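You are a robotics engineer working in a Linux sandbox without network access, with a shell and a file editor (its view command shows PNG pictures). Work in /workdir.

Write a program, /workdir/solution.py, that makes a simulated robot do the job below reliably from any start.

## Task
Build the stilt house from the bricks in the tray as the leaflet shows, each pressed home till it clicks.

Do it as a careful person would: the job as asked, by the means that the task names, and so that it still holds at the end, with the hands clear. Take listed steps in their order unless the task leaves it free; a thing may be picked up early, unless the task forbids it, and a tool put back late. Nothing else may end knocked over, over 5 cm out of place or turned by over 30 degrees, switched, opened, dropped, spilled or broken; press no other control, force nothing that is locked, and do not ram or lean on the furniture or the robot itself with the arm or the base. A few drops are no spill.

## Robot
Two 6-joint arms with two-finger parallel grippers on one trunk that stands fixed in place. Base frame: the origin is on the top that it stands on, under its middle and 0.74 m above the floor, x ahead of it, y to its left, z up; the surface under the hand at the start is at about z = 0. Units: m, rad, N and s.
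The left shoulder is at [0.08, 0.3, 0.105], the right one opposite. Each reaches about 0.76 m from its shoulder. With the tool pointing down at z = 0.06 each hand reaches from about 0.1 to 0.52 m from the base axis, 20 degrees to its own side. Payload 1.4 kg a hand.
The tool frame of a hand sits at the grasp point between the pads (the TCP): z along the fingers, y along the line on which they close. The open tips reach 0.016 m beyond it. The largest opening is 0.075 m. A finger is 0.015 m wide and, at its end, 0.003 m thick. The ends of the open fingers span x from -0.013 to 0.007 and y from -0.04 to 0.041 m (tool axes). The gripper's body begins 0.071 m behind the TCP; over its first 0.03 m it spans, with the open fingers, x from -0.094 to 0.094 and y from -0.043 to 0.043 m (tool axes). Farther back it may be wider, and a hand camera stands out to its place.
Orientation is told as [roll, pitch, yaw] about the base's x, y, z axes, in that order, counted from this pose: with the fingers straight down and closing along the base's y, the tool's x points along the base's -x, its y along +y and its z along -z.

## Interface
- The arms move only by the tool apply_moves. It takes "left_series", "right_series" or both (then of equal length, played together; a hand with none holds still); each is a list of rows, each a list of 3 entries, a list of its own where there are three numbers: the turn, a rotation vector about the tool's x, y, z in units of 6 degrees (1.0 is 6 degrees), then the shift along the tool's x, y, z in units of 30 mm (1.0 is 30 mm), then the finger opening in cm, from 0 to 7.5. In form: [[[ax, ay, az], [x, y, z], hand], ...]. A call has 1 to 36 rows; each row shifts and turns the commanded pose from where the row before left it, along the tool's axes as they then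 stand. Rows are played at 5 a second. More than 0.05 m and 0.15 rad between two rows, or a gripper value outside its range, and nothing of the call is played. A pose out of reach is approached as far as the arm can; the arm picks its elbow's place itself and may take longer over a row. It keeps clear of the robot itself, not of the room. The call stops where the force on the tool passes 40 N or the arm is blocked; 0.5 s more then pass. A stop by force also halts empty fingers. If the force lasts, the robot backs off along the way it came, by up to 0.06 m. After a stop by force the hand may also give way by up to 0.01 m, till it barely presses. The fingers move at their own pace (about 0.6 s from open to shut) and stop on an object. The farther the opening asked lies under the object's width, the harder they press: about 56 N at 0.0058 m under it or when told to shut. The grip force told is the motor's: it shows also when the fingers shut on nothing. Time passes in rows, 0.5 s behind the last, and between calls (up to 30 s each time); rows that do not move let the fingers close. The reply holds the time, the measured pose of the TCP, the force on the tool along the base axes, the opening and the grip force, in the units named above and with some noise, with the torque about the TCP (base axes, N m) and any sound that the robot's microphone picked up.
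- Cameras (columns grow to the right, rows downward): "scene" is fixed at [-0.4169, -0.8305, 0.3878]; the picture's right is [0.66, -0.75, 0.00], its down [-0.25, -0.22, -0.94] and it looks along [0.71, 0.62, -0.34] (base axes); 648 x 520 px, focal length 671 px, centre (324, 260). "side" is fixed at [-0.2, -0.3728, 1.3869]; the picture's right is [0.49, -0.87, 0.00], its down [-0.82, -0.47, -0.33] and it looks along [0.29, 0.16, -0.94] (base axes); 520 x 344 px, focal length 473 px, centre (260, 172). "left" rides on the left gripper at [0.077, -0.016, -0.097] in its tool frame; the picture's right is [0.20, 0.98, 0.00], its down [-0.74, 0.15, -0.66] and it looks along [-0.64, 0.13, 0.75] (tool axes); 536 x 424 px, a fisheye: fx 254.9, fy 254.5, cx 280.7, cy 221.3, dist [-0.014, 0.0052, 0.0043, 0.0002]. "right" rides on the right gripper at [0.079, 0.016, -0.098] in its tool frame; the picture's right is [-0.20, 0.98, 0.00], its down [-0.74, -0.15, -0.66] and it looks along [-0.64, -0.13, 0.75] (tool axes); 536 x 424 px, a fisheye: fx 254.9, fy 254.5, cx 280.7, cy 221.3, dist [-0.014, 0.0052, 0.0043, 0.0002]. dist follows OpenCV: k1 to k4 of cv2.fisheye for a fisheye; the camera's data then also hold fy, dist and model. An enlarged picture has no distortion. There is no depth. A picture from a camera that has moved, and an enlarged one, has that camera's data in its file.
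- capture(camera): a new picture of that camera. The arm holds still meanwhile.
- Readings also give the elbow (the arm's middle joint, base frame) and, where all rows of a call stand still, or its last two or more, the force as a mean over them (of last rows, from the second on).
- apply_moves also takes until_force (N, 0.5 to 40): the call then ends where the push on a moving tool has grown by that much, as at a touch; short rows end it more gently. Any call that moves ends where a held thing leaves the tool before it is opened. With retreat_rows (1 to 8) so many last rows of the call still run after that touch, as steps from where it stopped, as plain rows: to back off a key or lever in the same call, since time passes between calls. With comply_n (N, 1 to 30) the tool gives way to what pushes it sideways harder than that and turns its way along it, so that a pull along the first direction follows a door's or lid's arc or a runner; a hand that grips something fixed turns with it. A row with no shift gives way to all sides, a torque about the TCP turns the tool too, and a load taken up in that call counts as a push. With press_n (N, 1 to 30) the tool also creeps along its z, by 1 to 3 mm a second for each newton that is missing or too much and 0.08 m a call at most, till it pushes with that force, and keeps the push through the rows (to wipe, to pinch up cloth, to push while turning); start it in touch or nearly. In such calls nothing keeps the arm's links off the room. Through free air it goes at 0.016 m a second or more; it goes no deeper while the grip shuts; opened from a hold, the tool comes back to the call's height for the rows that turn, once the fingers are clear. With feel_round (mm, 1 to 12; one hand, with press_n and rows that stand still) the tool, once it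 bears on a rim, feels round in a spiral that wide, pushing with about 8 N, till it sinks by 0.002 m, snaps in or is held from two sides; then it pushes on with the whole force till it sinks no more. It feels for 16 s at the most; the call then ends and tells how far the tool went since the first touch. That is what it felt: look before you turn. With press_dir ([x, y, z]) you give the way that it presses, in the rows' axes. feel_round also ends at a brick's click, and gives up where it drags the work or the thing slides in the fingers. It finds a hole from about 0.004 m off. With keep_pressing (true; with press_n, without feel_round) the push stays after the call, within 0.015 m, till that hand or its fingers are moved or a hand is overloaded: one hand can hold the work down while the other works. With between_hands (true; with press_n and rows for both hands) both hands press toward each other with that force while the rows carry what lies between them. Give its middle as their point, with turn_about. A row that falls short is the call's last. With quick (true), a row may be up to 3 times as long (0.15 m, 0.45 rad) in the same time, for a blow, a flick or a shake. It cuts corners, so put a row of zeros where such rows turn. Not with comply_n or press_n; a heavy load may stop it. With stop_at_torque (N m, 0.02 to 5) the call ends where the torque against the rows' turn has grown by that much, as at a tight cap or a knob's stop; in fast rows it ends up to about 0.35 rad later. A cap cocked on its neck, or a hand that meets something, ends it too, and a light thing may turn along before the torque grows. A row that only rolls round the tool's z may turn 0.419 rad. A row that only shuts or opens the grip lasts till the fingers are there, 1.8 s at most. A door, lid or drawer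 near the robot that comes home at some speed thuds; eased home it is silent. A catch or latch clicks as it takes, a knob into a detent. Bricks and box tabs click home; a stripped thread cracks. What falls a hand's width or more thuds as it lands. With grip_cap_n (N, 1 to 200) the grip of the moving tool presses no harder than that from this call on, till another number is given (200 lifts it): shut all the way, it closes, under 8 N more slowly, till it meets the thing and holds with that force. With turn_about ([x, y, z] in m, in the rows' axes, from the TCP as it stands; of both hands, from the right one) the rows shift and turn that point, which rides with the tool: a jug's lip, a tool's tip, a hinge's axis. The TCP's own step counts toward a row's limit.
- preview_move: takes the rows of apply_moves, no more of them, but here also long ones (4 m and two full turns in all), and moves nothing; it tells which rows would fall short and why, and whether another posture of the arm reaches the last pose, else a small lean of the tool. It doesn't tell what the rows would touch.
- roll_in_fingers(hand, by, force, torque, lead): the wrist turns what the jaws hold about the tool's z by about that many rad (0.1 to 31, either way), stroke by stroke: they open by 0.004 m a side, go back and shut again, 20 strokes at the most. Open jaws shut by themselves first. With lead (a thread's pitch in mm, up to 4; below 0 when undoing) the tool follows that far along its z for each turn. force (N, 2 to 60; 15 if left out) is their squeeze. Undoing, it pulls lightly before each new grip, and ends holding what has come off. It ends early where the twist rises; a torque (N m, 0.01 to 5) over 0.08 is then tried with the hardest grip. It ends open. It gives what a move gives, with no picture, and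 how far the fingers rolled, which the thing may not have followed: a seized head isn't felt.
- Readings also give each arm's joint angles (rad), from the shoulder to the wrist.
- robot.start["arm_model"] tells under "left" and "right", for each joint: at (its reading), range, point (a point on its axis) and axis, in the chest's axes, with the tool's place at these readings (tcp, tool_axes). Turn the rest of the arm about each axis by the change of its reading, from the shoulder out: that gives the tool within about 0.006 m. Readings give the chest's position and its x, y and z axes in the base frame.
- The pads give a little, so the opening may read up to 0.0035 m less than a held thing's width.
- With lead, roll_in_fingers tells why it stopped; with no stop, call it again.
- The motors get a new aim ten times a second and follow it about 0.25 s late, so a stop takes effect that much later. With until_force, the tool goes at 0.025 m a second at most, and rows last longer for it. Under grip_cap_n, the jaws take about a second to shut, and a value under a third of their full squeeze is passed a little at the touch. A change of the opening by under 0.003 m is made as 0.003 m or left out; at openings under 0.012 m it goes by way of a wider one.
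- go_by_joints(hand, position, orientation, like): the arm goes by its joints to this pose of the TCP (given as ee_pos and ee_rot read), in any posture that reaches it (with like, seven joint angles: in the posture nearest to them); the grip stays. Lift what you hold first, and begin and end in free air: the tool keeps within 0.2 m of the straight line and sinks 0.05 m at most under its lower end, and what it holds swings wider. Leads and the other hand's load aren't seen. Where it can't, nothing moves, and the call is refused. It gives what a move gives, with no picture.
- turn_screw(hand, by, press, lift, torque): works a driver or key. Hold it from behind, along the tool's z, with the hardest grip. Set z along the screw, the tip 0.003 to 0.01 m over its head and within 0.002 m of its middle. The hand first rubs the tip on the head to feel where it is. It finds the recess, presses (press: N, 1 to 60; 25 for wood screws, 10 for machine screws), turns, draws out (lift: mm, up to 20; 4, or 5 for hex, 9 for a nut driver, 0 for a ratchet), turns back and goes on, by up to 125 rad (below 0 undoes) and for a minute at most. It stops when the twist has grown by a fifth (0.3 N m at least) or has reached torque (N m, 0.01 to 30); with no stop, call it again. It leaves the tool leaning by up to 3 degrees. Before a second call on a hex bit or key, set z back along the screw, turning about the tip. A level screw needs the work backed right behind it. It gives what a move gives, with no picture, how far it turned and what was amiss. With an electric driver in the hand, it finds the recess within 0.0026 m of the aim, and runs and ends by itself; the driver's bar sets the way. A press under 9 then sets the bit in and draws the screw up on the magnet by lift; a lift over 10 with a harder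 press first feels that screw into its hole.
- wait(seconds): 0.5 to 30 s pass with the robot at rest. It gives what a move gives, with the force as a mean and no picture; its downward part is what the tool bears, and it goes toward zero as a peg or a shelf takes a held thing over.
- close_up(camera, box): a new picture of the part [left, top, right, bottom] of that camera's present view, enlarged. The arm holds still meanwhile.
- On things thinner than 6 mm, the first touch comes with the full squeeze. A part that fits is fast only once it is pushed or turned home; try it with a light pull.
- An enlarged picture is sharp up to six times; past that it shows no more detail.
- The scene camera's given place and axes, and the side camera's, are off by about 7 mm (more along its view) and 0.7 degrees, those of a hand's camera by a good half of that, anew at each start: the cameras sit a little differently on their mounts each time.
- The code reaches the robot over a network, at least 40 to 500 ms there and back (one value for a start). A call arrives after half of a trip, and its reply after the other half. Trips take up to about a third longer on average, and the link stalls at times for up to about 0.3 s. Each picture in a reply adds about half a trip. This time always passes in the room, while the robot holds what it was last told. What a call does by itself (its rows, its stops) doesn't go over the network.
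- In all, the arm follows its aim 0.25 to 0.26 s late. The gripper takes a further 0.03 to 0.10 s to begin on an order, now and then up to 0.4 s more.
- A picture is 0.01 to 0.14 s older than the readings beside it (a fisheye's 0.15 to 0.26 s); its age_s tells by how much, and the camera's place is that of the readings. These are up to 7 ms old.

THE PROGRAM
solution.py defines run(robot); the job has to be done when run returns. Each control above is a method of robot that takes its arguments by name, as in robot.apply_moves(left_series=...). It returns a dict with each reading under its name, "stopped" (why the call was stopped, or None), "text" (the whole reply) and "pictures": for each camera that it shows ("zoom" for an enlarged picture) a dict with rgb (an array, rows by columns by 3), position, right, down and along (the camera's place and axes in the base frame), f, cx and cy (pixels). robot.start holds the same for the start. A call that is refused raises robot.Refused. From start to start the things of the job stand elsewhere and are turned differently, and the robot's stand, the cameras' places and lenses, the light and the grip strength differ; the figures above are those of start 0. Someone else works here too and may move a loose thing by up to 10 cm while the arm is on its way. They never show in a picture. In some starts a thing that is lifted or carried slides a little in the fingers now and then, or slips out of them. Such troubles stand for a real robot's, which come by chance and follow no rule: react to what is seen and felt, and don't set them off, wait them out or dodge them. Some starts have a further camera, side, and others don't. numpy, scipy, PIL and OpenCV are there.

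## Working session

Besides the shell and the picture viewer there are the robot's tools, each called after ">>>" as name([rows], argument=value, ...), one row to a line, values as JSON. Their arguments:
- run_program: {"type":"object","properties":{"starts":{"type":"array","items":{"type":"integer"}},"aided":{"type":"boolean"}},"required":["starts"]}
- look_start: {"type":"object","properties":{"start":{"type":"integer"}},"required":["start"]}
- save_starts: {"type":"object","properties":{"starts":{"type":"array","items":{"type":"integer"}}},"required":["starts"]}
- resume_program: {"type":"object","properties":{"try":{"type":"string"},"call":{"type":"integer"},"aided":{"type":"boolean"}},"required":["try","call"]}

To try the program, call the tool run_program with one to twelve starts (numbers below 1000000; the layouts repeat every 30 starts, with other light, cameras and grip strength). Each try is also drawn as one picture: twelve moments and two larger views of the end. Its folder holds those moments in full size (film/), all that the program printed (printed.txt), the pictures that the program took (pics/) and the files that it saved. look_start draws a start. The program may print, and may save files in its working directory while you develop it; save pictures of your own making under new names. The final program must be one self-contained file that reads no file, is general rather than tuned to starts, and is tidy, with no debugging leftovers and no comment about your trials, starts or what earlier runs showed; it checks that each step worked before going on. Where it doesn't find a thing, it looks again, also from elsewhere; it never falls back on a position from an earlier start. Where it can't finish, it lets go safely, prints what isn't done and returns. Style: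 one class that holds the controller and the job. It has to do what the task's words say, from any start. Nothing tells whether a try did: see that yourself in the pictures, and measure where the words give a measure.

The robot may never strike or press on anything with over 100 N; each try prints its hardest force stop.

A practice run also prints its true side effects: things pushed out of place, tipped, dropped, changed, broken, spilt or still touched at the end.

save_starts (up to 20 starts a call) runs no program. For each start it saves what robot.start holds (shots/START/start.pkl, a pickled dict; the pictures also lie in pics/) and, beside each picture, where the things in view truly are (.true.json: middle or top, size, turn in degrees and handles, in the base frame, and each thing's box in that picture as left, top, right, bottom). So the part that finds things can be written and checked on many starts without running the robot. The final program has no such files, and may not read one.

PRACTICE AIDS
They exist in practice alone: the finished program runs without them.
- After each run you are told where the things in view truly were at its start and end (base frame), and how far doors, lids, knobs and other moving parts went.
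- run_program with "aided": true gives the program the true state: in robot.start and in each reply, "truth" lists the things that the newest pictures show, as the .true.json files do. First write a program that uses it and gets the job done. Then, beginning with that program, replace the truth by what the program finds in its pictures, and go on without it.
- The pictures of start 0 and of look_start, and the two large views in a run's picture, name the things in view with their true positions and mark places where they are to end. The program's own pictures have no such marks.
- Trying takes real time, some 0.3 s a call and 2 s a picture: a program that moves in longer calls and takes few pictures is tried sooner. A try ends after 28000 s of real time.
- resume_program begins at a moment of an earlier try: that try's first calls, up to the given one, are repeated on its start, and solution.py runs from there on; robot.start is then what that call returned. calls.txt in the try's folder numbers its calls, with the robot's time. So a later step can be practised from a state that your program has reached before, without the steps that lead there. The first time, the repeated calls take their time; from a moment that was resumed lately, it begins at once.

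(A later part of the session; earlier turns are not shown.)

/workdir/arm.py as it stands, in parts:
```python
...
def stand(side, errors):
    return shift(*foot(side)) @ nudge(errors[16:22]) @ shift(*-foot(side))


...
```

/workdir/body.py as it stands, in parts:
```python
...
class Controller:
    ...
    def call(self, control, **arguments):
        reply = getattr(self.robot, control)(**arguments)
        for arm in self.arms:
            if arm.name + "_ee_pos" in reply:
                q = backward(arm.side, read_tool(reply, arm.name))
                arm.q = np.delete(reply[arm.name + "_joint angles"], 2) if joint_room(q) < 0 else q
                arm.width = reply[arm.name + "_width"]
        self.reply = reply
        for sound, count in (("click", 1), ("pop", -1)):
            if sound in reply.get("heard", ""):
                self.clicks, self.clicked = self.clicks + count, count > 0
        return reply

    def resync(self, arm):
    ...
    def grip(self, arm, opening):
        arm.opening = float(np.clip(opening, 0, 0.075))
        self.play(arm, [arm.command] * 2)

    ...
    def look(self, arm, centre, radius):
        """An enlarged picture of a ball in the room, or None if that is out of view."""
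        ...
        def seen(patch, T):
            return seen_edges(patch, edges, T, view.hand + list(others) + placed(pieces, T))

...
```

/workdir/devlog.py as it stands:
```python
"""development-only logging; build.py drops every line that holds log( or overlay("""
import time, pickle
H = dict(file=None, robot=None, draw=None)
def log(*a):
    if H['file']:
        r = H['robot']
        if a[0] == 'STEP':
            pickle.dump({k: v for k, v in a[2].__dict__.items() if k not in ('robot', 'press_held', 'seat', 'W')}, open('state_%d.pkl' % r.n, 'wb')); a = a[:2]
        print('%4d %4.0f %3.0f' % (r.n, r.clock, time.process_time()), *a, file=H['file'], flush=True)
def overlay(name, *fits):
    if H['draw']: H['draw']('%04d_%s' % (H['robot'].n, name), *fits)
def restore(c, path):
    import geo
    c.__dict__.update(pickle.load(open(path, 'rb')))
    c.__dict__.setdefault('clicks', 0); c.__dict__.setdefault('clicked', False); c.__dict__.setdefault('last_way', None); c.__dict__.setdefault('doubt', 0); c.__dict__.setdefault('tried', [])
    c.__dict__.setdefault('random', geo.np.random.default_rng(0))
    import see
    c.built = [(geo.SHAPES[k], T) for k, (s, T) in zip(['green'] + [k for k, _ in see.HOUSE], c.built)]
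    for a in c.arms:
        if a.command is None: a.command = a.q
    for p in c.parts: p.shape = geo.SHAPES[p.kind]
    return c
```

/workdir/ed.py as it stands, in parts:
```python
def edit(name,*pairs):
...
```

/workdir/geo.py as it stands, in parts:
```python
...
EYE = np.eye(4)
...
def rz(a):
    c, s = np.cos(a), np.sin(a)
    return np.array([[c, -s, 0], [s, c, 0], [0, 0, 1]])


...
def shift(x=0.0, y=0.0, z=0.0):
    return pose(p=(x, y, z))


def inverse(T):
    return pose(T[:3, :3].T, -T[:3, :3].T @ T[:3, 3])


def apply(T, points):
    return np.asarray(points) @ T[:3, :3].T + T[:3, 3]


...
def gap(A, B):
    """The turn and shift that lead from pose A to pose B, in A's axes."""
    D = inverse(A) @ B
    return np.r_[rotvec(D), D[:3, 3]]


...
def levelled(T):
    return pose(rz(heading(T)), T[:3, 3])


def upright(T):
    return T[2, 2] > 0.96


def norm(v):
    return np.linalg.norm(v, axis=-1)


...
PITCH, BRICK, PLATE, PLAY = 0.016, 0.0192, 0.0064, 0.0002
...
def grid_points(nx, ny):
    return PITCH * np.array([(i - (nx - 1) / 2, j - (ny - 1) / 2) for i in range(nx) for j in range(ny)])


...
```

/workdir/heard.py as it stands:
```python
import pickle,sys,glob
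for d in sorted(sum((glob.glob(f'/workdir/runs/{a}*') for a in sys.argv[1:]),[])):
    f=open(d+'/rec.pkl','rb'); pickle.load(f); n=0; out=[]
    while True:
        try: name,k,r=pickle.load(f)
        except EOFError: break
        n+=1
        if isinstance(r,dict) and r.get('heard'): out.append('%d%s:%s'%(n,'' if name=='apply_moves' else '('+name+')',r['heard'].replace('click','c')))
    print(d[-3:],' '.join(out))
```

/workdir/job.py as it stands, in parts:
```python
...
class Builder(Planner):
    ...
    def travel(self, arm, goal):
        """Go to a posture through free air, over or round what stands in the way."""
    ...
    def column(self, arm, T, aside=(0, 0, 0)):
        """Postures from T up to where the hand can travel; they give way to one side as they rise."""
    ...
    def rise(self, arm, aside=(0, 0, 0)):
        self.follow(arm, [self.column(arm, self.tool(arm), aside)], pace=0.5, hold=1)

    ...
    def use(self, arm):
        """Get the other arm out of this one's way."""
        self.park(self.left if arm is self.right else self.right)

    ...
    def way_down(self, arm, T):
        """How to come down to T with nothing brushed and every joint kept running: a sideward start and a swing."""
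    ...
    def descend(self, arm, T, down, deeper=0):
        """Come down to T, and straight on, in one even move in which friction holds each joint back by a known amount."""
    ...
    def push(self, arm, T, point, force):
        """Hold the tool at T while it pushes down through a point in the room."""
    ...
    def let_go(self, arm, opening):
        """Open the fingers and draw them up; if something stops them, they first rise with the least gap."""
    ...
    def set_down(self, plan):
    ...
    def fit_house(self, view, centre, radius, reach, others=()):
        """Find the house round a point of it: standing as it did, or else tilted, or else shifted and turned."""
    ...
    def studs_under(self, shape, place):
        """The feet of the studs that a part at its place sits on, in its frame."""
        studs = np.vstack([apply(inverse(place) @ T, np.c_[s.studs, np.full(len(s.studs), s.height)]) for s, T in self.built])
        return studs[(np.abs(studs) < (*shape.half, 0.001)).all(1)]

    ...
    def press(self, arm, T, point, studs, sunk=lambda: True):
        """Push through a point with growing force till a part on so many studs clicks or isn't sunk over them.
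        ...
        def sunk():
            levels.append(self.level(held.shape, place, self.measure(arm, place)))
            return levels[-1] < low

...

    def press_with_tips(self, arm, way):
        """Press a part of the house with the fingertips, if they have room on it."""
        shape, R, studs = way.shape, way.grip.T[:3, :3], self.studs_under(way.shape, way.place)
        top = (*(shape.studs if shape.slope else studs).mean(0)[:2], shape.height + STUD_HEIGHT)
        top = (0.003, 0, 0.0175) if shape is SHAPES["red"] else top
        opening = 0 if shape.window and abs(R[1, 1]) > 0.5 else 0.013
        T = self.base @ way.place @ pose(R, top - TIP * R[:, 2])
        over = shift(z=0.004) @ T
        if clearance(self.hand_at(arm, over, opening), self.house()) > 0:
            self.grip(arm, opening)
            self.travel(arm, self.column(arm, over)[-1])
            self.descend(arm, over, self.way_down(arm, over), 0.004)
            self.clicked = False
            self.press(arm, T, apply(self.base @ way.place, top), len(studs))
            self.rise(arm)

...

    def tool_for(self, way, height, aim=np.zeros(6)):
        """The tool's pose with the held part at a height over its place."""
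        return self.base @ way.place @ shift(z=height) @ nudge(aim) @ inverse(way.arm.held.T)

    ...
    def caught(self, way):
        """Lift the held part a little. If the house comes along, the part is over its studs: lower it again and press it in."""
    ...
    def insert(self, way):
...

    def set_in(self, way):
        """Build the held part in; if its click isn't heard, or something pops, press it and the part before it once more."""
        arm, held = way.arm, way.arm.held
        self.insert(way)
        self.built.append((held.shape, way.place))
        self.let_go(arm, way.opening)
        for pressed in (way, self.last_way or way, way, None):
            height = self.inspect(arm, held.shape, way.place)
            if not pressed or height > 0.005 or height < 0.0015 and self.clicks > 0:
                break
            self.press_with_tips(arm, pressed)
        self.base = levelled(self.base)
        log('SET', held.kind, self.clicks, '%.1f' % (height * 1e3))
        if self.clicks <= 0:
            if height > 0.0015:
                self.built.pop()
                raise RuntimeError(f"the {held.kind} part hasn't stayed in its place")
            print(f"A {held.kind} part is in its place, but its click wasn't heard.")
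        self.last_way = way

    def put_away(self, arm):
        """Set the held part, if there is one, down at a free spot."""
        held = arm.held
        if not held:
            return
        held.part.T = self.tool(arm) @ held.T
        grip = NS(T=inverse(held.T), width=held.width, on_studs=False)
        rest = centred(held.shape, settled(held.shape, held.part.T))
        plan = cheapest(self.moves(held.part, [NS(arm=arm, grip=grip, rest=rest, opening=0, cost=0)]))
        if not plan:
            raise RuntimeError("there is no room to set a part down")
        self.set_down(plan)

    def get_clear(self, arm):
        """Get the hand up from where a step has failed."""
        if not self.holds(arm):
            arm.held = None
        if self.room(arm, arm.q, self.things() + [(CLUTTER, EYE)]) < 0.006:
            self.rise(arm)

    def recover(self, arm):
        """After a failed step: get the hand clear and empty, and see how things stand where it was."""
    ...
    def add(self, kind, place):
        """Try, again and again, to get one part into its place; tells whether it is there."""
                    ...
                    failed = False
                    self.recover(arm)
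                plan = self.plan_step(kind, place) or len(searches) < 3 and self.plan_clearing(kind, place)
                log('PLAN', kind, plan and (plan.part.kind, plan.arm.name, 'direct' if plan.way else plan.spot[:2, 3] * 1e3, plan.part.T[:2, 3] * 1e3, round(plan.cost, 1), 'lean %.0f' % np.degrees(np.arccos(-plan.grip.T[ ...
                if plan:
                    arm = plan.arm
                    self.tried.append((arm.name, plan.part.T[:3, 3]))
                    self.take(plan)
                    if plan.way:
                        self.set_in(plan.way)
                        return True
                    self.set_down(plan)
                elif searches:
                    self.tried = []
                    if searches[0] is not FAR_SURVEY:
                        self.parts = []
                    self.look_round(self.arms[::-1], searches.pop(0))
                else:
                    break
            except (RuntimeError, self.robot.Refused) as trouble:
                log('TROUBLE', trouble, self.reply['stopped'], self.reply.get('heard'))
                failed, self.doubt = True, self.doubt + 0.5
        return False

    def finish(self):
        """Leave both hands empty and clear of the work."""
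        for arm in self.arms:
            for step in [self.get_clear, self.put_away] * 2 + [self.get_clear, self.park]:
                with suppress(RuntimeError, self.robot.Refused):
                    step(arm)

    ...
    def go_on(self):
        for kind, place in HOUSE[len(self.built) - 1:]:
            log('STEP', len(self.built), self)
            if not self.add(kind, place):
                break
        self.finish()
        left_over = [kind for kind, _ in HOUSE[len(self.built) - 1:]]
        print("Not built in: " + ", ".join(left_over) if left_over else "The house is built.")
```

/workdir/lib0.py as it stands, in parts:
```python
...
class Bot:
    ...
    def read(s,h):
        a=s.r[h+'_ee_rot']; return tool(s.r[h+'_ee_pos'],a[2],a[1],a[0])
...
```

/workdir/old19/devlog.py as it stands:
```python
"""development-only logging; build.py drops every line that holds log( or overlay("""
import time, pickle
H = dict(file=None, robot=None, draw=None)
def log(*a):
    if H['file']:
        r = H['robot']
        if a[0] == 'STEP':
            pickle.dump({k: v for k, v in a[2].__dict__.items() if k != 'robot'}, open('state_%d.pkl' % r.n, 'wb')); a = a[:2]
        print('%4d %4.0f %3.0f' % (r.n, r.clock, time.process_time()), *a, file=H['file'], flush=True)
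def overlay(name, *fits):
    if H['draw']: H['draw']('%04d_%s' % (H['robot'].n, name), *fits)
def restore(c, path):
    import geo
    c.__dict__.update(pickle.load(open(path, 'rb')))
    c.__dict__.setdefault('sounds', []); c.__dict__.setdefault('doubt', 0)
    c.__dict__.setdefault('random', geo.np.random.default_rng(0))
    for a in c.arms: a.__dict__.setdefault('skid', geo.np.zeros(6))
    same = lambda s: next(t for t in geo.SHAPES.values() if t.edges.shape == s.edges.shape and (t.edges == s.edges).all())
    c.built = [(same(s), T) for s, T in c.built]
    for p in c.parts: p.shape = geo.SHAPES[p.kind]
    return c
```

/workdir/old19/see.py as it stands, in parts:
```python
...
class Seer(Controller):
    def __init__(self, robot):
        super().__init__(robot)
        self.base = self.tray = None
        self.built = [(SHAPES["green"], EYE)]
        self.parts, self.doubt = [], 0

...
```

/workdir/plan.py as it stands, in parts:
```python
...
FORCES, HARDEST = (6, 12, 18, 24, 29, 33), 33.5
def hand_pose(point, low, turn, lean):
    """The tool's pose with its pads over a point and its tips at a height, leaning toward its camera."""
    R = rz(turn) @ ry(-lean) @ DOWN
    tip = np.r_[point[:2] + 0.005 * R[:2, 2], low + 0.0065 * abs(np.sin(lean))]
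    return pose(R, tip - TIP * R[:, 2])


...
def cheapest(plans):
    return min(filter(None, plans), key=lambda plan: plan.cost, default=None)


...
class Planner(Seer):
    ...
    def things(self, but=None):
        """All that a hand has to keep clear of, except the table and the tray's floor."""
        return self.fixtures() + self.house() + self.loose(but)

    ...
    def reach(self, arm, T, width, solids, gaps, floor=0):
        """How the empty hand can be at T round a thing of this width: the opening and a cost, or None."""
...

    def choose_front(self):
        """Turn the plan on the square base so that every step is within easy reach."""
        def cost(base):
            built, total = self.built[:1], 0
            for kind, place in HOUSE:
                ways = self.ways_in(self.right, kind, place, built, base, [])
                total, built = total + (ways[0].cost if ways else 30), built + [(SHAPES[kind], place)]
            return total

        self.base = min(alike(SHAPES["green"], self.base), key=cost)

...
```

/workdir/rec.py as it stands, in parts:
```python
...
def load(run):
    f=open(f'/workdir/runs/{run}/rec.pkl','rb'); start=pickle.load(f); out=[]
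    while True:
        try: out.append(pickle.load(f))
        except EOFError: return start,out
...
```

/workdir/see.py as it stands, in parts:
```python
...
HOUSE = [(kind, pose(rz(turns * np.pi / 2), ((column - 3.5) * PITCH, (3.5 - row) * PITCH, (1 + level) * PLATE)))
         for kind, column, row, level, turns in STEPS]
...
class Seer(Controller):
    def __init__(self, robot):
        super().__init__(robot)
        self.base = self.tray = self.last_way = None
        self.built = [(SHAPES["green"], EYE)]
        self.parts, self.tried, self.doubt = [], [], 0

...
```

```bash
cd /workdir && python3 heard.py 028 029 030 027 026 025 024 019 017; grep -n "STEP" runs/031_start170/log.txt | sed -n 7,11p;  grep -n "STEP" runs/031_start154/log.txt | sed -n 9,15p; tail -3 runs/031_start154/log.txt; grep -ci "click" runs/032_start187/calls.txt; tail -3 runs/032_start187/calls.txt | cut -c1-200
```

```text
100 142:c 173:c 197:c 224:c 252:c 311:c 343:c 385:c 416:c 459:c 499:c 527:c 553:c 578:c 608:c
101 157:c 185:c 215:c 281:c 391:pop 394:c
102 148:c 176:c 255:thud 325:pop 421:c
103 137:c
104 150:c 175:c 208:c 255:c 288:c 337:c 409:c 439:c 492:c 636:c 686:c 722:c 755:c 917:c 940:pop 956:c 978:pop
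105 138:c 173:c 239:c 266:c 294:c 381:c 408:c 446:c 482:c 525:c 555:c 602:c 638:c
106 149:c 262:c 300:c 667:c 711:c 778:c 809:c 861:c 900:c 988:c 1038:c 1171:c 1444:c 1513:c
107 373:c 605:c 715:c, pop 723:c 776:c 832:c 931:c 975:c 1021:c 1068:c
108 156:c 213:c 247:c 276:c 306:c 359:c 383:c 409:c 490:c 539:c 583:c
109 148:c 239:c 240:pop 247:c 277:c 319:c 354:c 391:c 425:c 499:c 550:c 614:c 666:c 708:c 812:c
110 138:c 170:c 214:c 249:c 284:c 327:c 403:c 471:c 538:c
111 152:c 186:c 221:c 289:c 318:c 372:c 492:c 574:c 635:c 688:c 731:c 759:c
112 152:c 192:c 223:c 249:c 294:c 372:pop 447:pop 561:pop
113 145:c 279:c 308:c 344:c 372:c 424:c 462:c
115 154:c 211:c 247:c 288:c 325:c 379:c
116 170:c 227:c 255:c 351:c 382:c
117 165:c 202:c 243:c 288:c 321:c
118 137:c 175:c 224:c 314:c 355:c 441:c 473:c
183: 304  428  32 STEP 7
203: 328  469  33 STEP 8
306: 446  636  36 STEP 9
328: 473  680  38 STEP 10
350: 499  724  39 STEP 11
258: 392  573  37 STEP 9
286: 426  628  39 STEP 10
377: 548  810  49 STEP 11
448: 642  960  52 STEP 12
485: 690 1043  55 STEP 13
510: 720 1092  57 STEP 14
538: 758 1158  60 STEP 15
 788 1206  62    inspect 0.52 0.43 [-4.16 -0.15  0.87  0.48 -0.35 -0.89] house [-5.04 -0.46  1.04  0.05]
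 788 1206  62 SET blue 1 -0.9
 789 1211  62 END
0
660 1017.0 s apply_moves
661 1017.1 s close_up
662 1025.0 s apply_movesTraceback (most recent call last):
  File "/workdir/heard.py", line 3, in <module>
    f=open(d+'/rec.pkl','rb'); pickle.load(f); n=0; out=[]
FileNotFoundError: [Errno 2] No such file or directory: '/workdir/runs/024_start106/rec.pkl'
```

```bash
cd /workdir && sed -n 1,215p geo.py
```

```text
from contextlib import suppress
from itertools import islice
from types import SimpleNamespace as NS

import cv2
import numpy as np
from scipy.optimize import least_squares
from scipy.spatial import ConvexHull

# ---------------------------------------------------------------- rigid motions

EYE = np.eye(4)
DOWN = np.diag([-1.0, 1.0, -1.0])


def rx(a):
    c, s = np.cos(a), np.sin(a)
    return np.array([[1, 0, 0], [0, c, -s], [0, s, c]])


def ry(a):
    c, s = np.cos(a), np.sin(a)
    return np.array([[c, 0, s], [0, 1, 0], [-s, 0, c]])


def rz(a):
    c, s = np.cos(a), np.sin(a)
    return np.array([[c, -s, 0], [s, c, 0], [0, 0, 1]])


def rotation(vector):
    return cv2.Rodrigues(np.array(vector, float))[0]


def rotvec(R):
    v = np.array([R[2, 1] - R[1, 2], R[0, 2] - R[2, 0], R[1, 0] - R[0, 1]]) / 2
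    s, c = np.linalg.norm(v), (R[0, 0] + R[1, 1] + R[2, 2] - 1) / 2
    if c < -0.99:
        return cv2.Rodrigues(np.ascontiguousarray(R[:3, :3]))[0].ravel()
    return v * np.arctan2(s, c) / s if s > 1e-9 else v


def pose(R=EYE[:3, :3], p=(0, 0, 0)):
    T = np.eye(4)
    T[:3, :3], T[:3, 3] = R, p
    return T


def shift(x=0.0, y=0.0, z=0.0):
    return pose(p=(x, y, z))


def inverse(T):
    return pose(T[:3, :3].T, -T[:3, :3].T @ T[:3, 3])


def apply(T, points):
    return np.asarray(points) @ T[:3, :3].T + T[:3, 3]


def nudge(x):
    """The pose for a small turn x[:3] and shift x[3:]."""
    return pose(rotation(x[:3]), x[3:])


def gap(A, B):
    """The turn and shift that lead from pose A to pose B, in A's axes."""
    D = inverse(A) @ B
    return np.r_[rotvec(D), D[:3, 3]]


def heading(T):
    return np.arctan2(T[1, 0], T[0, 0])


def levelled(T):
    return pose(rz(heading(T)), T[:3, 3])


def upright(T):
    return T[2, 2] > 0.96


def norm(v):
    return np.linalg.norm(v, axis=-1)


# ---------------------------------------------------------------- shapes

PITCH, BRICK, PLATE, PLAY = 0.016, 0.0192, 0.0064, 0.0002
STUD_HEIGHT, STUD_RADIUS, HOLE_RADIUS, WALL = 0.0045, 0.0046, 0.0028, 0.0032
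TRAY, RIM, TRAY_HALF = 0.004, 0.011, np.array([0.132, 0.37])
WINDOW_SIDE, WINDOW_SILL, WINDOW_LINTEL = 0.005, 0.006, 0.006


def planes_of(corners):
    return np.unique(ConvexHull(corners).equations.round(7), axis=0)


def line_points(a, b, step=0.0015):
    a, b = np.array(a, float), np.array(b, float)
    n = max(2, int(norm(b - a) / step))
    return a + (np.arange(n)[:, None] + 0.5) / n * (b - a), np.tile((b - a) / norm(b - a), (n, 1))


def rests_of(corners, centre, turns):
    """The poses in which a shape can lie on the level z = 0 with its centre over the origin, upright first."""
    rests = []
    for plane in sorted(planes_of(corners), key=lambda p: p[2]):
        axis = np.cross(plane[:3], (0, 0, -1)) + (1e-9, 0, 0)
        T = pose(rotation(axis / norm(axis) * np.arccos(np.clip(-plane[2], -1, 1))))
        T = shift(*-apply(T, centre)[:2], -plane[3]) @ T
        feet = apply(T, corners)
        stable = ConvexHull(feet[feet[:, 2] < 3e-4, :2]).equations[:, 2].max() < -0.13 * apply(T, centre)[2]
        if stable and not any(norm(rz(2 * np.pi * k / turns) @ T[2, :3] - R[2, :3]) < 0.2 for k in range(turns) for R in rests):
            rests.append(T)
    return rests


def straight_edges(lines):
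    return [np.c_[points, along, 0 * points] for points, along in (line_points(*line) for line in lines)]


def round_edges(centres, z, radius, count, bright=0):
    t = (np.arange(count) + 0.5) * 2 * np.pi / count
    out, along = np.c_[np.cos(t), np.sin(t), 0 * t], np.c_[-np.sin(t), np.cos(t), 0 * t]
    return [np.c_[out * radius + (x, y, z), along, bright * out] for x, y in centres]


def grid_points(nx, ny):
    return PITCH * np.array([(i - (nx - 1) / 2, j - (ny - 1) / 2) for i in range(nx) for j in range(ny)])


def ring(points):
    return list(zip(points, points[1:] + points[:1]))


def make_shape(nx, ny, height, slope=0, window=False):
    """A brick of nx by ny studs about the middle of its underside; a slope falls toward +x, to that height.

    edges holds points on the edges that show from above, each with its tangent and, where one side of the edge is
    known to be the brighter, the way to that side. fallen is the same shape with those that show when it isn't upright.
    """
    a, b, rim = nx * PITCH / 2 - PLAY, ny * PITCH / 2 - PLAY, height + STUD_HEIGHT
    top = [(a, slope), (PITCH - nx * PITCH / 2, height)] if slope else [(a, height)]
    profile = [(-a, 0), (a, 0)] + top + [(-a, height)]
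    w, lo, hi = a - WINDOW_SIDE, WINDOW_SILL, height - WINDOW_LINTEL
    outlines = [profile] + [[(-w, lo), (w, lo), (w, hi), (-w, hi)]] * window
    body = straight_edges([((x, -b, z), (x, b, z)) for x, z in profile]
                          + [line for outline in outlines for y in (-b, b) for line in ring([(x, y, z) for x, z in outline])])
    studs = grid_points(nx, ny)[:ny if slope else None]
    tops = [(x + i * STUD_RADIUS, y + j * STUD_RADIUS, rim) for x, y in studs for i, j in ((1, 0), (-1, 0), (0, 1), (0, -1))]
    above = (round_edges(studs, rim, STUD_RADIUS, 14, -1) + round_edges(studs, rim, HOLE_RADIUS, 12, 1)
             + round_edges(studs, height, STUD_RADIUS, 10, 1))
    beside = round_edges(studs, rim, STUD_RADIUS, 14) + straight_edges([((x, y, height), (x, y, z)) for x, y, z in tops])
    below = straight_edges(ring([(i * (a - WALL), j * (b - WALL), 0) for i, j in ((1, 1), (1, -1), (-1, -1), (-1, 1))]))
    below += round_edges(grid_points(nx - 1, max(1, ny - 1)), 0, PITCH / np.sqrt(4 if ny == 1 else 2) - STUD_RADIUS, 20)
    corners = np.array([(x, y, z) for x, z in profile for y in (-b, b)])
    hull, centre, turns = np.vstack([corners, tops]), np.array([0, 0, height / 2]), 1 if slope else 4 if nx == ny else 2
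    hull = hull[ConvexHull(hull).vertices]
    facts = dict(corners=hull, planes=planes_of(corners), studs=studs, half=np.array([a, b]), height=height, centre=centre,
                 rests=rests_of(hull, centre, turns), turns=turns, slope=slope > 0, window=window)
    return NS(edges=np.vstack(body + above), fallen=NS(edges=np.vstack(body + beside + below), **facts), **facts)


SHAPES = {
    "green": make_shape(8, 8, PLATE),
    "brown": make_shape(2, 2, BRICK),
    "beige": make_shape(6, 3, PLATE),
    "white": make_shape(4, 1, 2 * BRICK, window=True),
    "yellow": make_shape(4, 1, 2 * BRICK, window=True),
    "red": make_shape(3, 4, BRICK, slope=0.007),
    "black": make_shape(4, 2, PLATE),
    "grey": make_shape(2, 2, BRICK, slope=0.0073),
    "blue": make_shape(2, 2, BRICK),
}
# Lightness, redness and yellowness of the kinds against what they lie on, then that itself; and their spreads.
COLOURS = np.array([(-1.28, -1.0, 0.04), (-1.29, 0.38, 0.37), (-0.29, 0.06, 0.27), (-0.05, -0.06, -0.16),
                    (-0.55, 0.35, 1.39), (-0.84, 1.47, 0.8), (-1.55, -0.1, -0.33), (-0.52, -0.06, -0.22),
                    (-1.02, -0.55, -1.43), (0, 0, 0)], np.float32)
COLOUR_SPREADS = np.array([(0.4, 0.3, 0.15), (0.3, 0.13, 0.24), (0.3, 0.06, 0.09), (0.22, 0.05, 0.07),
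                           (0.35, 0.12, 0.35), (0.35, 0.35, 0.25), (0.27, 0.07, 0.12), (0.22, 0.05, 0.07),
                           (0.35, 0.2, 0.35), (0.35, 0.05, 0.06)], np.float32)

# The outline of the finger on the tool's +y side as the hand camera sees it; y counts from its pad.
FINGER_OUTLINE = 1e-3 * np.array([(6.7, 21.6, -45), (6.6, 7.7, -11.2), (6.7, 2.9, 16), (6.7, 0, 16),
                                  (-5.9, 0, 16), (-32.6, 0.9, -15)])
# Cuts through that finger: z, its front and back along x, its thickness.
FINGER_CUTS = 1e-3 * np.array([(16, 6.7, -5.9, 2.9), (-11.2, 6.7, -29.5, 7.7), (-33, 6.7, -52, 16.6),
                               (-46, 6.7, -94, 22), (-62, 6.7, -94, 23)])
TIP = 0.016


def solid(corners):
    return NS(corners=np.array(corners), planes=planes_of(corners), studs=())


def box(xs, ys, zs):
    return solid([(x, y, z) for x in xs for y in ys for z in zs])


def drum(x, y, radius, zs):
    return solid([(x + radius * np.cos(a), y + radius * np.sin(a), z) for a in np.arange(10) * np.pi / 5 for z in zs])


# The robot's pole and the feet of its arms.
ROBOT = [(shape, EYE) for shape in [drum(0, 0, 0.056, (0, 0.045)), drum(0, 0, 0.044, (0, 0.11)), drum(-0.02, 0, 0.04, (0, 0.3))]
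         + [drum(0.06, y, 0.052, (0, 0.15)) for y in (-0.3, 0.3)]
         + [box((0.022, 0.098), (y - 0.102, y + 0.102), (0, 0.003)) for y in (-0.3, 0.3)]]
# In the tray's frame: its rim, and the leaflet's stand, which leans back behind it.
RIMS = ([box(side * TRAY_HALF[0] + np.array([-0.004, 0.004]), TRAY_HALF[1] * np.array([-1, 1]), (0, 0.01)) for side in (1, -1)]
        + [box(TRAY_HALF[0] * np.array([-1, 1]), side * TRAY_HALF[1] + np.array([-0.004, 0.004]), (0, 0.01)) for side in (1, -1)])
LEAFLET = solid([(x, y, z) for x, z in ((0.145, 0), (0.285, 0.275), (0.33, 0)) for y in (-0.21, 0.24)])
```

```bash
cd /workdir && sed -n 215,330p geo.py; grep -n "clicked\|clicks\|last_way" job.py see.py body.py plan.py; python3 - <<'E'
import pickle
f=open('/workdir/runs/031_start170/rec.pkl','rb'); pickle.load(f); seen=set()
while True:
    try: n,k,r=pickle.load(f)
    except EOFError: break
    if n not in seen: seen.add(n); print(n, list(r.keys()) if isinstance(r,dict) else r)
E
```

```text
def lowest(shape, T):
    return apply(T, shape.corners)[:, 2].min()


def centred(shape, T):
    """A pose shifted so that the shape stands on the level z = 0 with its centre over the origin."""
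    return shift(*-apply(T, shape.centre)[:2], -lowest(shape, T)) @ T


def alike(shape, T):
    """The poses of a shape that can't be told from T."""
    return [T @ pose(rz(2 * np.pi * k / shape.turns)) for k in range(shape.turns)]


def settled(shape, T):
    """The pose in which a shape comes to rest when it is let go at T."""
    rest = max((R for rest in shape.rests for R in alike(shape, rest)), key=lambda R: R[2, :3] @ T[2, :3])
    return pose(rz(heading(T @ inverse(rest))), (*apply(T, shape.centre)[:2], lowest(shape, T))) @ rest


def finger_edges(width):
    edges = []
    for side in (1, -1):
        outline = (FINGER_OUTLINE + (0, width / 2, 0)) * (1, side, 1)
        outward = [(0, side, 0), (0, side, 0), (1, 0, 1), (0, -side, 0), (0, -side, 0)]
        for a, b, out in zip(outline, outline[1:], outward):
            p, t = line_points(a, b, 0.001)
            edges.append(np.c_[p, t, np.tile(out, (len(p), 1))])
    return np.vstack(edges)


def finger_solids(width, grow=0.001):
    """Convex pieces that hold the fingers and the gripper's body, in the tool frame."""
    pieces = [[(x, y, z) for x in (0.008, -0.096) for y in (-0.045, 0.045) for z in (-0.056, -0.2)]]
    for side in (1, -1):
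        for pair in zip(FINGER_CUTS, FINGER_CUTS[1:]):
            pieces.append([(x, side * (width / 2 + y), z + grow) for z, front, back, thick in pair
                           for x in (front + grow, back - grow) for y in (-grow, thick + grow)])
    return [solid(corners) for corners in pieces]


def hand_points(side):
    """Points that stand for a hand: x, y, z in the tool frame, a radius, and the finger (1, -1 or 0) that carries each."""
    points = []
    for z in np.r_[np.arange(0.016, -0.015, -0.003), np.arange(-0.02, -0.063, -0.007)]:
        front, back, thick = (np.interp(-z, -FINGER_CUTS[:, 0], column) for column in FINGER_CUTS.T[1:])
        xs = np.linspace(back, front, int((front - back) / (0.003 + 0.15 * (TIP - z))) + 2)
        points += [(x, finger * y, z, 0.04 * max(0, -z), finger) for x in xs for y in (0, thick) for finger in (1, -1)]
    points += [(x, y, -0.062, 0.01, 0) for x in np.linspace(-0.088, 0, 6) for y in np.linspace(-0.04, 0.04, 6)]
    points += [(x, y, -0.08, 0.016, 0) for x in (-0.08, -0.044, -0.008) for y in (-0.03, 0, 0.03)]
    points += [(0.081, 0.016 * side, -0.101, 0.023, 0), (0.05, 0.012 * side, -0.11, 0.012, 0), (0.025, 0.008 * side, -0.118, 0.012, 0)]
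    return np.array(points + [(-0.044, 0, z, 0.045, 0) for z in (-0.115, -0.145, -0.175)])


def outline_points(shape):
    """Points with no radius on a shape's edges."""
    return np.pad(np.vstack([shape.corners, shape.edges[~shape.edges[:, 6:].any(1), :3][::4]]), ((0, 0), (0, 1)))


def moved_balls(T, balls):
    return np.c_[apply(T, balls[:, :3]), balls[:, 3]]


def clearance(balls, solids, enough=0.02):
    """How far balls (x, y, z, radius) stay from (shape, pose) solids, up to what is enough."""
    radii = balls[:, 3:]
    low, high, least = (balls[:, :3] - radii).min(0), (balls[:, :3] + radii).max(0), enough
    for shape, T in solids:
        corners = apply(T, shape.corners)
        start, end = corners.min(0) - least, corners.max(0) + least
        if least < -0.001 or (start > high).any() or (end < low).any():
            continue
        near = balls[((balls[:, :3] + radii > start) & (balls[:, :3] - radii < end)).all(1)]
        if len(near):
            local = (near[:, :3] - T[:3, 3]) @ T[:3, :3]
            away = (local @ shape.planes[:, :3].T + shape.planes[:, 3]).max(1)
            if len(shape.studs):
                first, last = shape.studs[0], shape.studs[-1]
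                stud = np.clip(first + np.round((local[:, :2] - first) / PITCH) * PITCH, first, last)
                above = np.abs(local[:, 2] - shape.height) - STUD_HEIGHT
                away = np.minimum(away, np.maximum(norm(local[:, :2] - stud) - STUD_RADIUS, above))
            least = min(least, (away - near[:, 3]).min())
    return least


def hidden(shape, T, points):
    """Which points a shape at T hides from an eye at the origin."""
    back = inverse(T)
    local, eye = apply(back, points), back[:3, 3]
    planes = shape.planes
    at_eye, at_point = planes[:, :3] @ eye + planes[:, 3] + 5e-5, local @ planes[:, :3].T + planes[:, 3] + 5e-5
    out = ~((at_eye >= 0) & (at_point >= 0)).any(1)
    at_point = at_point[out]
    t = at_eye / (at_eye - at_point + 1e-12)
    out[out] = (np.where((at_eye > 0) & (at_point < 0), t, 0).max(1)
                < np.where((at_eye < 0) & (at_point > 0), t, 1).min(1))
    if len(shape.studs):
        ray = local - eye
        t = (np.array([shape.height, shape.height + STUD_HEIGHT - 5e-5]) - eye[2]) / (ray[:, 2:] + 1e-12)
        lo, hi = np.clip(t.min(1), 0, 1), np.clip(t.max(1), 0, 1)
        start, run = eye[:2] + lo[:, None] * ray[:, :2], (hi - lo)[:, None] * ray[:, :2]
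        i = np.flatnonzero((hi > lo) & ~out & (np.abs(start) < shape.half + 0.01).all(1))
        to_stud, run = shape.studs[None] - start[i, None], run[i, None]
        s = np.clip((to_stud * run).sum(2) / ((run ** 2).sum(2) + 1e-14), 0, 1)
        out[i] = (norm(to_stud - s[..., None] * run) < STUD_RADIUS - 5e-5).any(1)
    return out


def moved_edges(T, edges):
    R = T[:3, :3].T
    return np.c_[apply(T, edges[:, :3]), edges[:, 3:6] @ R, edges[:, 6:] @ R]


# ---------------------------------------------------------------- pictures

job.py:390:        """Push through a point with growing force till a part on so many studs clicks or isn't sunk over them.
job.py:398:            if self.clicked or turn == 0 and (felt > HARDEST or force > 2 * studs and not sunk()):
job.py:413:        home = self.clicked or levels[-1] < -0.003 and self.measure(arm, place, anew=True)[5] < 0.002
job.py:428:            self.clicked = False
job.py:462:            if self.clicked or tries and (level < -0.00055 and miss < 0.0018 or level < 0.0012 and miss < 0.0006):
job.py:500:        self.clicks, self.clicked = 0, False
job.py:511:            if self.clicked or self.caught(way):
job.py:522:        for pressed in (way, self.last_way or way, way, None):
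job.py:524:            if not pressed or height > 0.005 or height < 0.0015 and self.clicks > 0:
job.py:528:        log('SET', held.kind, self.clicks, '%.1f' % (height * 1e3))
job.py:529:        if self.clicks <= 0:
job.py:534:        self.last_way = way
see.py:20:        self.base = self.tray = self.last_way = None
body.py:44:        self.robot, self.clicks, self.clicked, self.random = robot, 0, False, np.random.default_rng(0)
body.py:67:                self.clicks, self.clicked = self.clicks + count, count > 0
go_by_joints ['stopped', 'text', 'clock', 'left_ee_pos', 'left_ee_rot', 'left_ft_force', 'left_torque', 'left_width', 'left_grasp_force', 'left_joint angles', 'left_elbow', 'right_ee_pos', 'right_ee_rot', 'right_ft_force', 'right_torque', 'right_width', 'right_grasp_force', 'right_joint angles', 'right_elbow', 'chest position', 'chest axes', 'pictures']
apply_moves ['stopped', 'text', 'clock', 'left_ee_pos', 'left_ee_rot', 'left_ft_force', 'left_torque', 'left_width', 'left_grasp_force', 'left_joint angles', 'left_elbow', 'right_ee_pos', 'right_ee_rot', 'right_ft_force', 'right_torque', 'right_width', 'right_grasp_force', 'right_joint angles', 'right_elbow', "right joints allow a turn about the tool's z of", 'chest position', 'chest axes', 'pictures']
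close_up ['stopped', 'text', '1.84 times; it has an f, cx and cy of its own', 'pictures']
capture ['stopped', 'text', 'taken', 'pictures']
```

```bash
cd /workdir && mkdir -p old31 && cp geo.py arm.py body.py see.py plan.py job.py old31/ && python3 - <<'E'
from ed import edit
edit('geo.py',
 ("from itertools import islice","from itertools import combinations, islice"),
 ("""    facts = dict(corners=hull,""","""    treads = [(x, y, rim if i < len(studs) else np.interp(x - 0.006, *np.transpose(top[::-1]))) for i, (x, y) in enumerate(grid_points(nx, ny))]
    facts = dict(treads=treads, corners=hull,"""),
 ("""    known to be the brighter, the way to that side. fallen is the same shape with those that show when it isn't upright.
""","""    known to be the brighter, the way to that side. fallen is the same shape with those that show when it isn't upright.
    treads are the points, on the studs and the slope, where a fingertip can stand.
"""))
edit('body.py',
 ("self.robot, self.clicks, self.clicked, self.random = robot, 0, False, np.random.default_rng(0)",
  "self.robot, self.clicks, self.clicks_before, self.random = robot, 0, 0, np.random.default_rng(0)"),
 ("""        for sound, count in (("click", 1), ("pop", -1)):
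            if sound in reply.get("heard", ""):
                self.clicks, self.clicked = self.clicks + count, count > 0
        return reply
""","""        self.clicks += reply.get("heard", "").count("click") - reply.get("heard", "").count("pop")
        return reply

    def listen(self):
        self.clicks_before = self.clicks

    def clicked(self):
        \"\"\"Whether more has clicked home than popped loose since the robot began to listen.\"\"\"
        return self.clicks > self.clicks_before
"""))
edit('see.py',("self.base = self.tray = self.last_way = None","self.base = self.tray = None"),
 ("self.parts, self.tried, self.doubt = [], [], 0","self.parts, self.tried, self.doubt, self.unheard = [], [], 0, 0"))
edit('plan.py',
 ("""    def choose_front(self):""","""    def ways_to_press(self, arm, shape, place, middle):
        \"\"\"Ways to stand the fingertips on the house over a built part, from a point of it outward.\"\"\"
        pairs = [pair for s, T in self.built for pair in combinations(apply(T, s.treads), 2)
                 if norm(pair[0] - pair[1]) < 1.5 * PITCH and abs(pair[0][2] - pair[1][2]) < 1e-4 and pair[0][2] > place[2, 3] + shape.height / 2]
        for a, b in sorted(pairs, key=lambda pair: norm((sum(pair) / 2 - middle)[:2]) - 0.01 * pair[0][2]):
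            point, ways = (a + b) / 2, []
            for turn, lean in product(np.arange(4) * np.pi / 2, (0, 0.2)):
                T, opening = hand_pose(point, point[2], turn, lean), 0.013 * (abs((b - a) @ rz(turn)[:, 1]) > PITCH / 2)
                how = self.reach(arm, self.base @ shift(z=0.002) @ T, opening, self.things(), (0.001,))
                if how:
                    ways.append(NS(T=T, point=point, opening=opening, cost=how.cost + 10 * lean))
            if ways and (np.abs(apply(inverse(place), point)[:2]) < shape.half).all():
                yield cheapest(ways)

    def choose_front(self):"""))
edit('geo.py',("from itertools import combinations, islice","from itertools import combinations, islice, product"))
edit('job.py',
 ("""            if self.clicked or turn == 0 and (felt > HARDEST or force > 2 * studs and not sunk()):
                break
        self.push(arm, aside, point, 0)
""","""            if self.clicked() or turn == 0 and (felt > HARDEST or force > 2 * studs and not sunk()):
                break
        for force in [force] * (turn > 0) + [0]:
            self.push(arm, T, point, force)
"""),
 ("home = self.clicked or","home = self.clicked() or"),
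 (("    def press_with_tips(self, arm, way):","    def tool_for("),
'''    def glance(self, arm, shape, place):
        """Find the house anew round a part's place; gives the view."""
        centre, radius = apply(self.base @ place, shape.centre), max(0.06, norm(shape.half) + 0.025)
        view = self.look(arm, centre, radius + 0.015)
        if not view:
            raise RuntimeError("the house is out of view")
        house = self.fit_house(view, centre, radius, 0.007)
        log('   glance %.2f' % house.score, house.moved)
        return view

    def press_with_tips(self, arm, shape, place, skip=0):
        """Press a part of the house with the fingertips, through what is built on it; skip passes over the best ways."""
        studs = self.studs_under(shape, place)
        for way in islice(self.ways_to_press(arm, shape, place, apply(place, studs.mean(0))), skip, skip + 1):
            log('   tips', way.point * 1e3, way.opening, way.cost)
            self.grip(arm, way.opening)
            self.travel(arm, self.column(arm, self.base @ way.T)[-1])
            self.glance(arm, shape, place)
            over = shift(z=0.004) @ self.base @ way.T
            self.descend(arm, over, self.way_down(arm, over), 0.004)
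            self.listen()
            self.press(arm, self.base @ way.T, apply(self.base, way.point), len(studs))
            self.rise(arm)

    def loosened(self):
        """How many built parts the clicks and pops leave unaccounted for."""
        return len(self.built) - 1 - self.clicks

    def make_fast(self, arm, skip):
        """Press the built parts once more, the newest first, till a click has been heard for each."""
        for shape, place in self.built[:0:-1]:
            if self.loosened() > self.unheard:
                with suppress(RuntimeError):
                    self.press_with_tips(arm, shape, place, skip)
                self.get_clear(arm)
        self.base, self.unheard = levelled(self.base), max(0, self.loosened())
        log('FAST', self.loosened())

    def inspect(self, arm, shape, place):
        """How high a part that has been let go stands over its place; it is far if it isn't there."""
        view = self.glance(arm, shape, place)
        fit = self.fit(view, [(shape, EYE)], self.base @ place, (0.01, 0.01, 0.005, 0.001, 0.001, 0.003), 0.004, others=self.house()[:-1])
        log('   inspect %.2f' % fit.score, gap(self.base @ place, fit.T) * 1e3)
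        overlay('inspect', fit)
        return gap(self.base @ place, fit.T)[5] if fit.score > 0.3 else 1.0

'''),
 ("if self.clicked or tries","if self.clicked() or tries"),
 ("        self.clicks, self.clicked = 0, False\n","        self.listen()\n"),
 ("if self.clicked or self.caught(way)","if self.clicked() or self.caught(way)"),
 (("    def set_in(self, way):","    def put_away("),
'''    def set_in(self, way):
        """Build the held part in; if it stands high or no click is heard, press it with the fingertips."""
        arm, kind, clicks = way.arm, way.arm.held.kind, self.clicks
        self.insert(way)
        self.built.append((way.shape, way.place))
        self.let_go(arm, way.opening)
        height = self.inspect(arm, way.shape, way.place)
        for skip in range(3):
            if height < 0.005 and (height > 0.0015 or self.clicks <= clicks and not skip):
                self.press_with_tips(arm, way.shape, way.place, skip)
                height = self.inspect(arm, way.shape, way.place)
        self.base = levelled(self.base)
        log('SET', kind, self.clicks - clicks, '%.1f' % (height * 1e3))
        if self.clicks <= clicks and height > 0.0015:
            self.built.pop()
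            raise RuntimeError(f"the {kind} part hasn't stayed in its place")

'''))
E
cat ed.py; sed -n '/def add(/,$p' job.py | head -5; grep -n "def tool_for\|def put_away" job.py
```

```text
def edit(name,*pairs):
    s=open(name).read()
    for a,b in pairs:
        if isinstance(a,tuple):
            i=s.index(a[0]); j=s.index(a[1],i) if a[1] else len(s); s=s[:i]+b+s[j:]
        else:
            assert s.count(a)==1,(name,a,s.count(a)); s=s.replace(a,b)
    open(name,'w').write(s)
    def add(self, kind, place):
        """Try, again and again, to get one part into its place; tells whether it is there."""
        searches, arm, failed = [SURVEY, FAR_SURVEY, SURVEY + FAR_SURVEY], self.right, False
        self.tried, self.doubt = [], 0
        for _ in range(14):
463:    def tool_for(self, way, height, aim=np.zeros(6)):
554:    def put_away(self, arm):
```

```bash
cd /workdir && python3 - <<'E'
from ed import edit
edit('job.py',
 (("    def make_fast(self, arm, skip):","    def inspect("),
'''    def make_fast(self, skip=0):
        """Press the built parts once more, the newest first, till a click has been heard for each."""
        for shape, place in self.built[:0:-1]:
            if self.loosened() > self.unheard:
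                with suppress(RuntimeError, self.robot.Refused):
                    self.get_clear(self.right)
                    self.use(self.right)
                    self.press_with_tips(self.right, shape, place, skip)
        self.base, self.unheard = levelled(self.base), max(0, self.loosened())
        self.loosened() and log('FAST', self.loosened())

'''),
 ("""        self.tried, self.doubt = [], 0
        for _ in range(14):
            try:
                if failed or arm.held:
                    failed = False
                    self.recover(arm)
""","""        self.tried, self.doubt, count = [], 0, len(self.built)
        for _ in range(14):
            try:
                if failed or arm.held:
                    failed = False
                    self.recover(arm)
                if len(self.built) > count:
                    break
"""),
 ("""                    if plan.way:
                        self.set_in(plan.way)
                        return True
                    self.set_down(plan)
""","""                    if plan.way:
                        self.set_in(plan.way)
                    else:
                        self.set_down(plan)
"""),
 ("""                failed, self.doubt = True, self.doubt + 0.5
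        return False
""","""                failed, self.doubt = True, self.doubt + 0.5
        return len(self.built) > count
"""),
 (("""            if not self.add(kind, place):""",None),
"""            if not self.add(kind, place):
                break
            self.make_fast()
        for skip in (1, 2):
            self.unheard = 0
            self.make_fast(skip)
        self.finish()
        left_over = [kind for kind, _ in HOUSE[len(self.built) - 1:]]
        print("Not built in: " + ", ".join(left_over) if left_over else "All parts are in their places.")
        if self.unheard:
            print(f"{self.unheard} of the built parts may be loose: no click was heard, or they popped.")
"""))
s=open('devlog.py').read()
s=s.replace("c.__dict__.setdefault('clicked', False); c.__dict__.setdefault('last_way', None);","c.__dict__.pop('clicked', None); c.__dict__.pop('last_way', None);")
s=s.replace("    import see\n","    if 'unheard' not in c.__dict__: c.unheard, c.clicks, c.clicks_before = 0, len(c.built) - 1, 0\n    import see\n")
open('devlog.py','w').write(s)
E
cat t44.py | head -30; cat > t53.py <<'E'
import sys,time,glob; sys.path.insert(0,'/workdir')
from job import *; import devlog
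run,n=sys.argv[1:3]
c=Builder.__new__(Builder); devlog.restore(c,f'/workdir/runs/{run}/state_{n}.pkl')
for i,(shape,place) in list(enumerate(c.built))[:0:-1]:
    t=time.time(); mid=apply(place,c.studs_under(shape,place).mean(0))
    ways=list(islice(c.ways_to_press(c.right,shape,place,mid),3))
    print(HOUSE[i-1][0],(mid*1e3).round(),[((w.point*1e3).round().tolist(),w.opening,round(float(w.cost),1)) for w in ways],'%.1fs'%(time.time()-t))
E
python3 t53.py 031_start170 446; python3 t53.py 031_start154 758
```

```text
from job import *
import devlog,sys,glob,time
np.set_printoptions(precision=1,suppress=True)
def state(run,n=-1):
    fs=sorted(glob.glob(f'runs/{run}/state_*.pkl'),key=lambda f:int(f.split('_')[-1][:-4]))
    c=Builder.__new__(Builder); return devlog.restore(c,fs[n])
if __name__=='__main__':
  for run in sys.argv[1:]:
    c=state(run); kind,place=HOUSE[len(c.built)-1]
    print(run,kind,'base',c.base[:3,3]*1e3,np.degrees(heading(c.base)),'place',(c.base@place)[:3,3]*1e3,'tray',c.tray[:2,3],np.degrees(heading(c.tray)))
    print(' errors',c.right.errors*1e3)
    for others in (c.loose(),[]):
        for arm in c.arms: print(' ',arm.name,len(others),[(round(w.cost,1),round(np.degrees(np.arccos(-w.grip.T[2,2])))) for w in c.ways_in(arm,kind,place,c.built,c.base,others)])
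    ways=c.ways_for(kind,place)
    for p in c.parts:
        if p.kind==kind: 
            t=c.ways_to_carry(p); print('  part',p.T[:3,3]*1e3,p.T[2,2],len(t),len(c.moves(p,t,ways)),len(c.moves(p,t)),len(c.free_spots(p,[])))
    t=time.time(); p=c.plan_clearing(kind,place); print('  clearing',p and (p.part.kind,p.spot[:2,3]),time.time()-t)
white [ 0.  8. 32.] [([0.0, 8.0, 75.0], np.float64(0.0), 3.5), ([-16.0, 8.0, 75.0], np.float64(0.0), 3.4), ([16.0, 8.0, 75.0], np.float64(0.0), 3.5)] 0.0s
white [ 0. 56. 32.] [([0.0, 56.0, 75.0], np.float64(0.0), 3.6), ([16.0, 56.0, 75.0], np.float64(0.013), 3.6), ([-16.0, 56.0, 75.0], np.float64(0.0), 3.5)] 0.0s
beige [32. 16. 26.] [([40.0, 16.0, 37.0], np.float64(0.013), 3.6), ([16.0, 8.0, 75.0], np.float64(0.0), 3.5), ([40.0, -0.0, 37.0], np.float64(0.013), 3.5)] 0.1s
beige [-32.  16.  26.] [([-16.0, 8.0, 75.0], np.float64(0.0), 3.4), ([-32.0, -8.0, 37.0], np.float64(0.013), 3.8), ([-16.0, -8.0, 37.0], np.float64(0.013), 3.8)] 0.2s
brown [ 32. -16.   6.] [([32.0, -16.0, 37.0], np.float64(0.013), 3.6), ([32.0, -16.0, 37.0], np.float64(0.013), 3.6), ([40.0, -16.0, 37.0], np.float64(0.013), 3.5)] 0.1s
brown [-32. -16.   6.] [([-32.0, -16.0, 37.0], np.float64(0.013), 3.6), ([-32.0, -16.0, 37.0], np.float64(0.013), 3.6), ([-24.0, -16.0, 37.0], np.float64(0.0), 3.6)] 0.1s
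brown [32. 48.  6.] [([40.0, 48.0, 37.0], np.float64(0.013), 3.6)] 0.9s
brown [-32.  48.   6.] [] 0.9s
grey [  0. -48.   6.] [([0.0, -40.0, 30.0], np.float64(0.013), 3.2), ([-0.0, -56.0, 24.0], np.float64(0.013), 3.2)] 1.2s
black [ 0. 32. 90.] [([0.0, 32.0, 100.0], np.float64(0.013), 3.5), ([0.0, 32.0, 100.0], np.float64(0.013), 3.5), ([0.0, 24.0, 100.0], np.float64(0.013), 3.5)] 0.0s
red [28. 32. 70.] [([24.0, 32.0, 89.0], np.float64(0.0), 3.4), ([40.0, 32.0, 83.0], np.float64(0.0), 3.4), ([24.0, 16.0, 89.0], np.float64(0.0), 3.4)] 0.0s
red [-28.  32.  70.] [([-24.0, 32.0, 89.0], np.float64(0.0), 3.4), ([-40.0, 32.0, 83.0], np.float64(0.0), 3.4), ([-24.0, 48.0, 89.0], np.float64(0.0), 3.5)] 0.0s
yellow [40. 32. 32.] [([40.0, 32.0, 83.0], np.float64(0.0), 3.4), ([40.0, 16.0, 83.0], np.float64(0.0), 3.4), ([40.0, 48.0, 83.0], np.float64(0.0), 3.4)] 0.1s
yellow [-40.  32.  32.] [([-40.0, 32.0, 83.0], np.float64(0.0), 3.4), ([-40.0, 48.0, 83.0], np.float64(0.0), 3.4), ([-40.0, 16.0, 83.0], np.float64(0.0), 3.4)] 0.0s
white [ 0.  8. 32.] [([-0.0, 8.0, 100.0], np.float64(0.013), 3.5)] 0.4s
white [ 0. 56. 32.] [([0.0, 56.0, 100.0], np.float64(0.013), 3.6)] 0.3s
beige [32. 16. 26.] [([24.0, 16.0, 89.0], np.float64(0.0), 3.4), ([40.0, 16.0, 83.0], np.float64(0.0), 3.4), ([24.0, 32.0, 89.0], np.float64(0.0), 3.4)] 0.1s
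beige [-32.  16.  26.] [([-24.0, 16.0, 89.0], np.float64(0.0), 3.4), ([-40.0, 16.0, 83.0], np.float64(0.0), 3.4), ([-24.0, 32.0, 89.0], np.float64(0.0), 3.4)] 0.1s
brown [ 32. -16.   6.] [([32.0, -16.0, 37.0], np.float64(0.013), 3.2), ([32.0, -16.0, 37.0], np.float64(0.013), 3.2), ([40.0, -16.0, 37.0], np.float64(0.0), 3.2)] 0.1s
brown [-32. -16.   6.] [([-32.0, -16.0, 37.0], np.float64(0.013), 3.3), ([-32.0, -16.0, 37.0], np.float64(0.013), 3.3), ([-32.0, -24.0, 37.0], np.float64(0.013), 3.3)] 0.1s
brown [32. 48.  6.] [([24.0, 48.0, 89.0], np.float64(0.0), 3.5), ([40.0, 48.0, 83.0], np.float64(0.0), 3.4)] 1.3s
brown [-32.  48.   6.] [([-24.0, 48.0, 89.0], np.float64(0.0), 3.5), ([-40.0, 48.0, 83.0], np.float64(0.0), 3.4)] 1.2s
```

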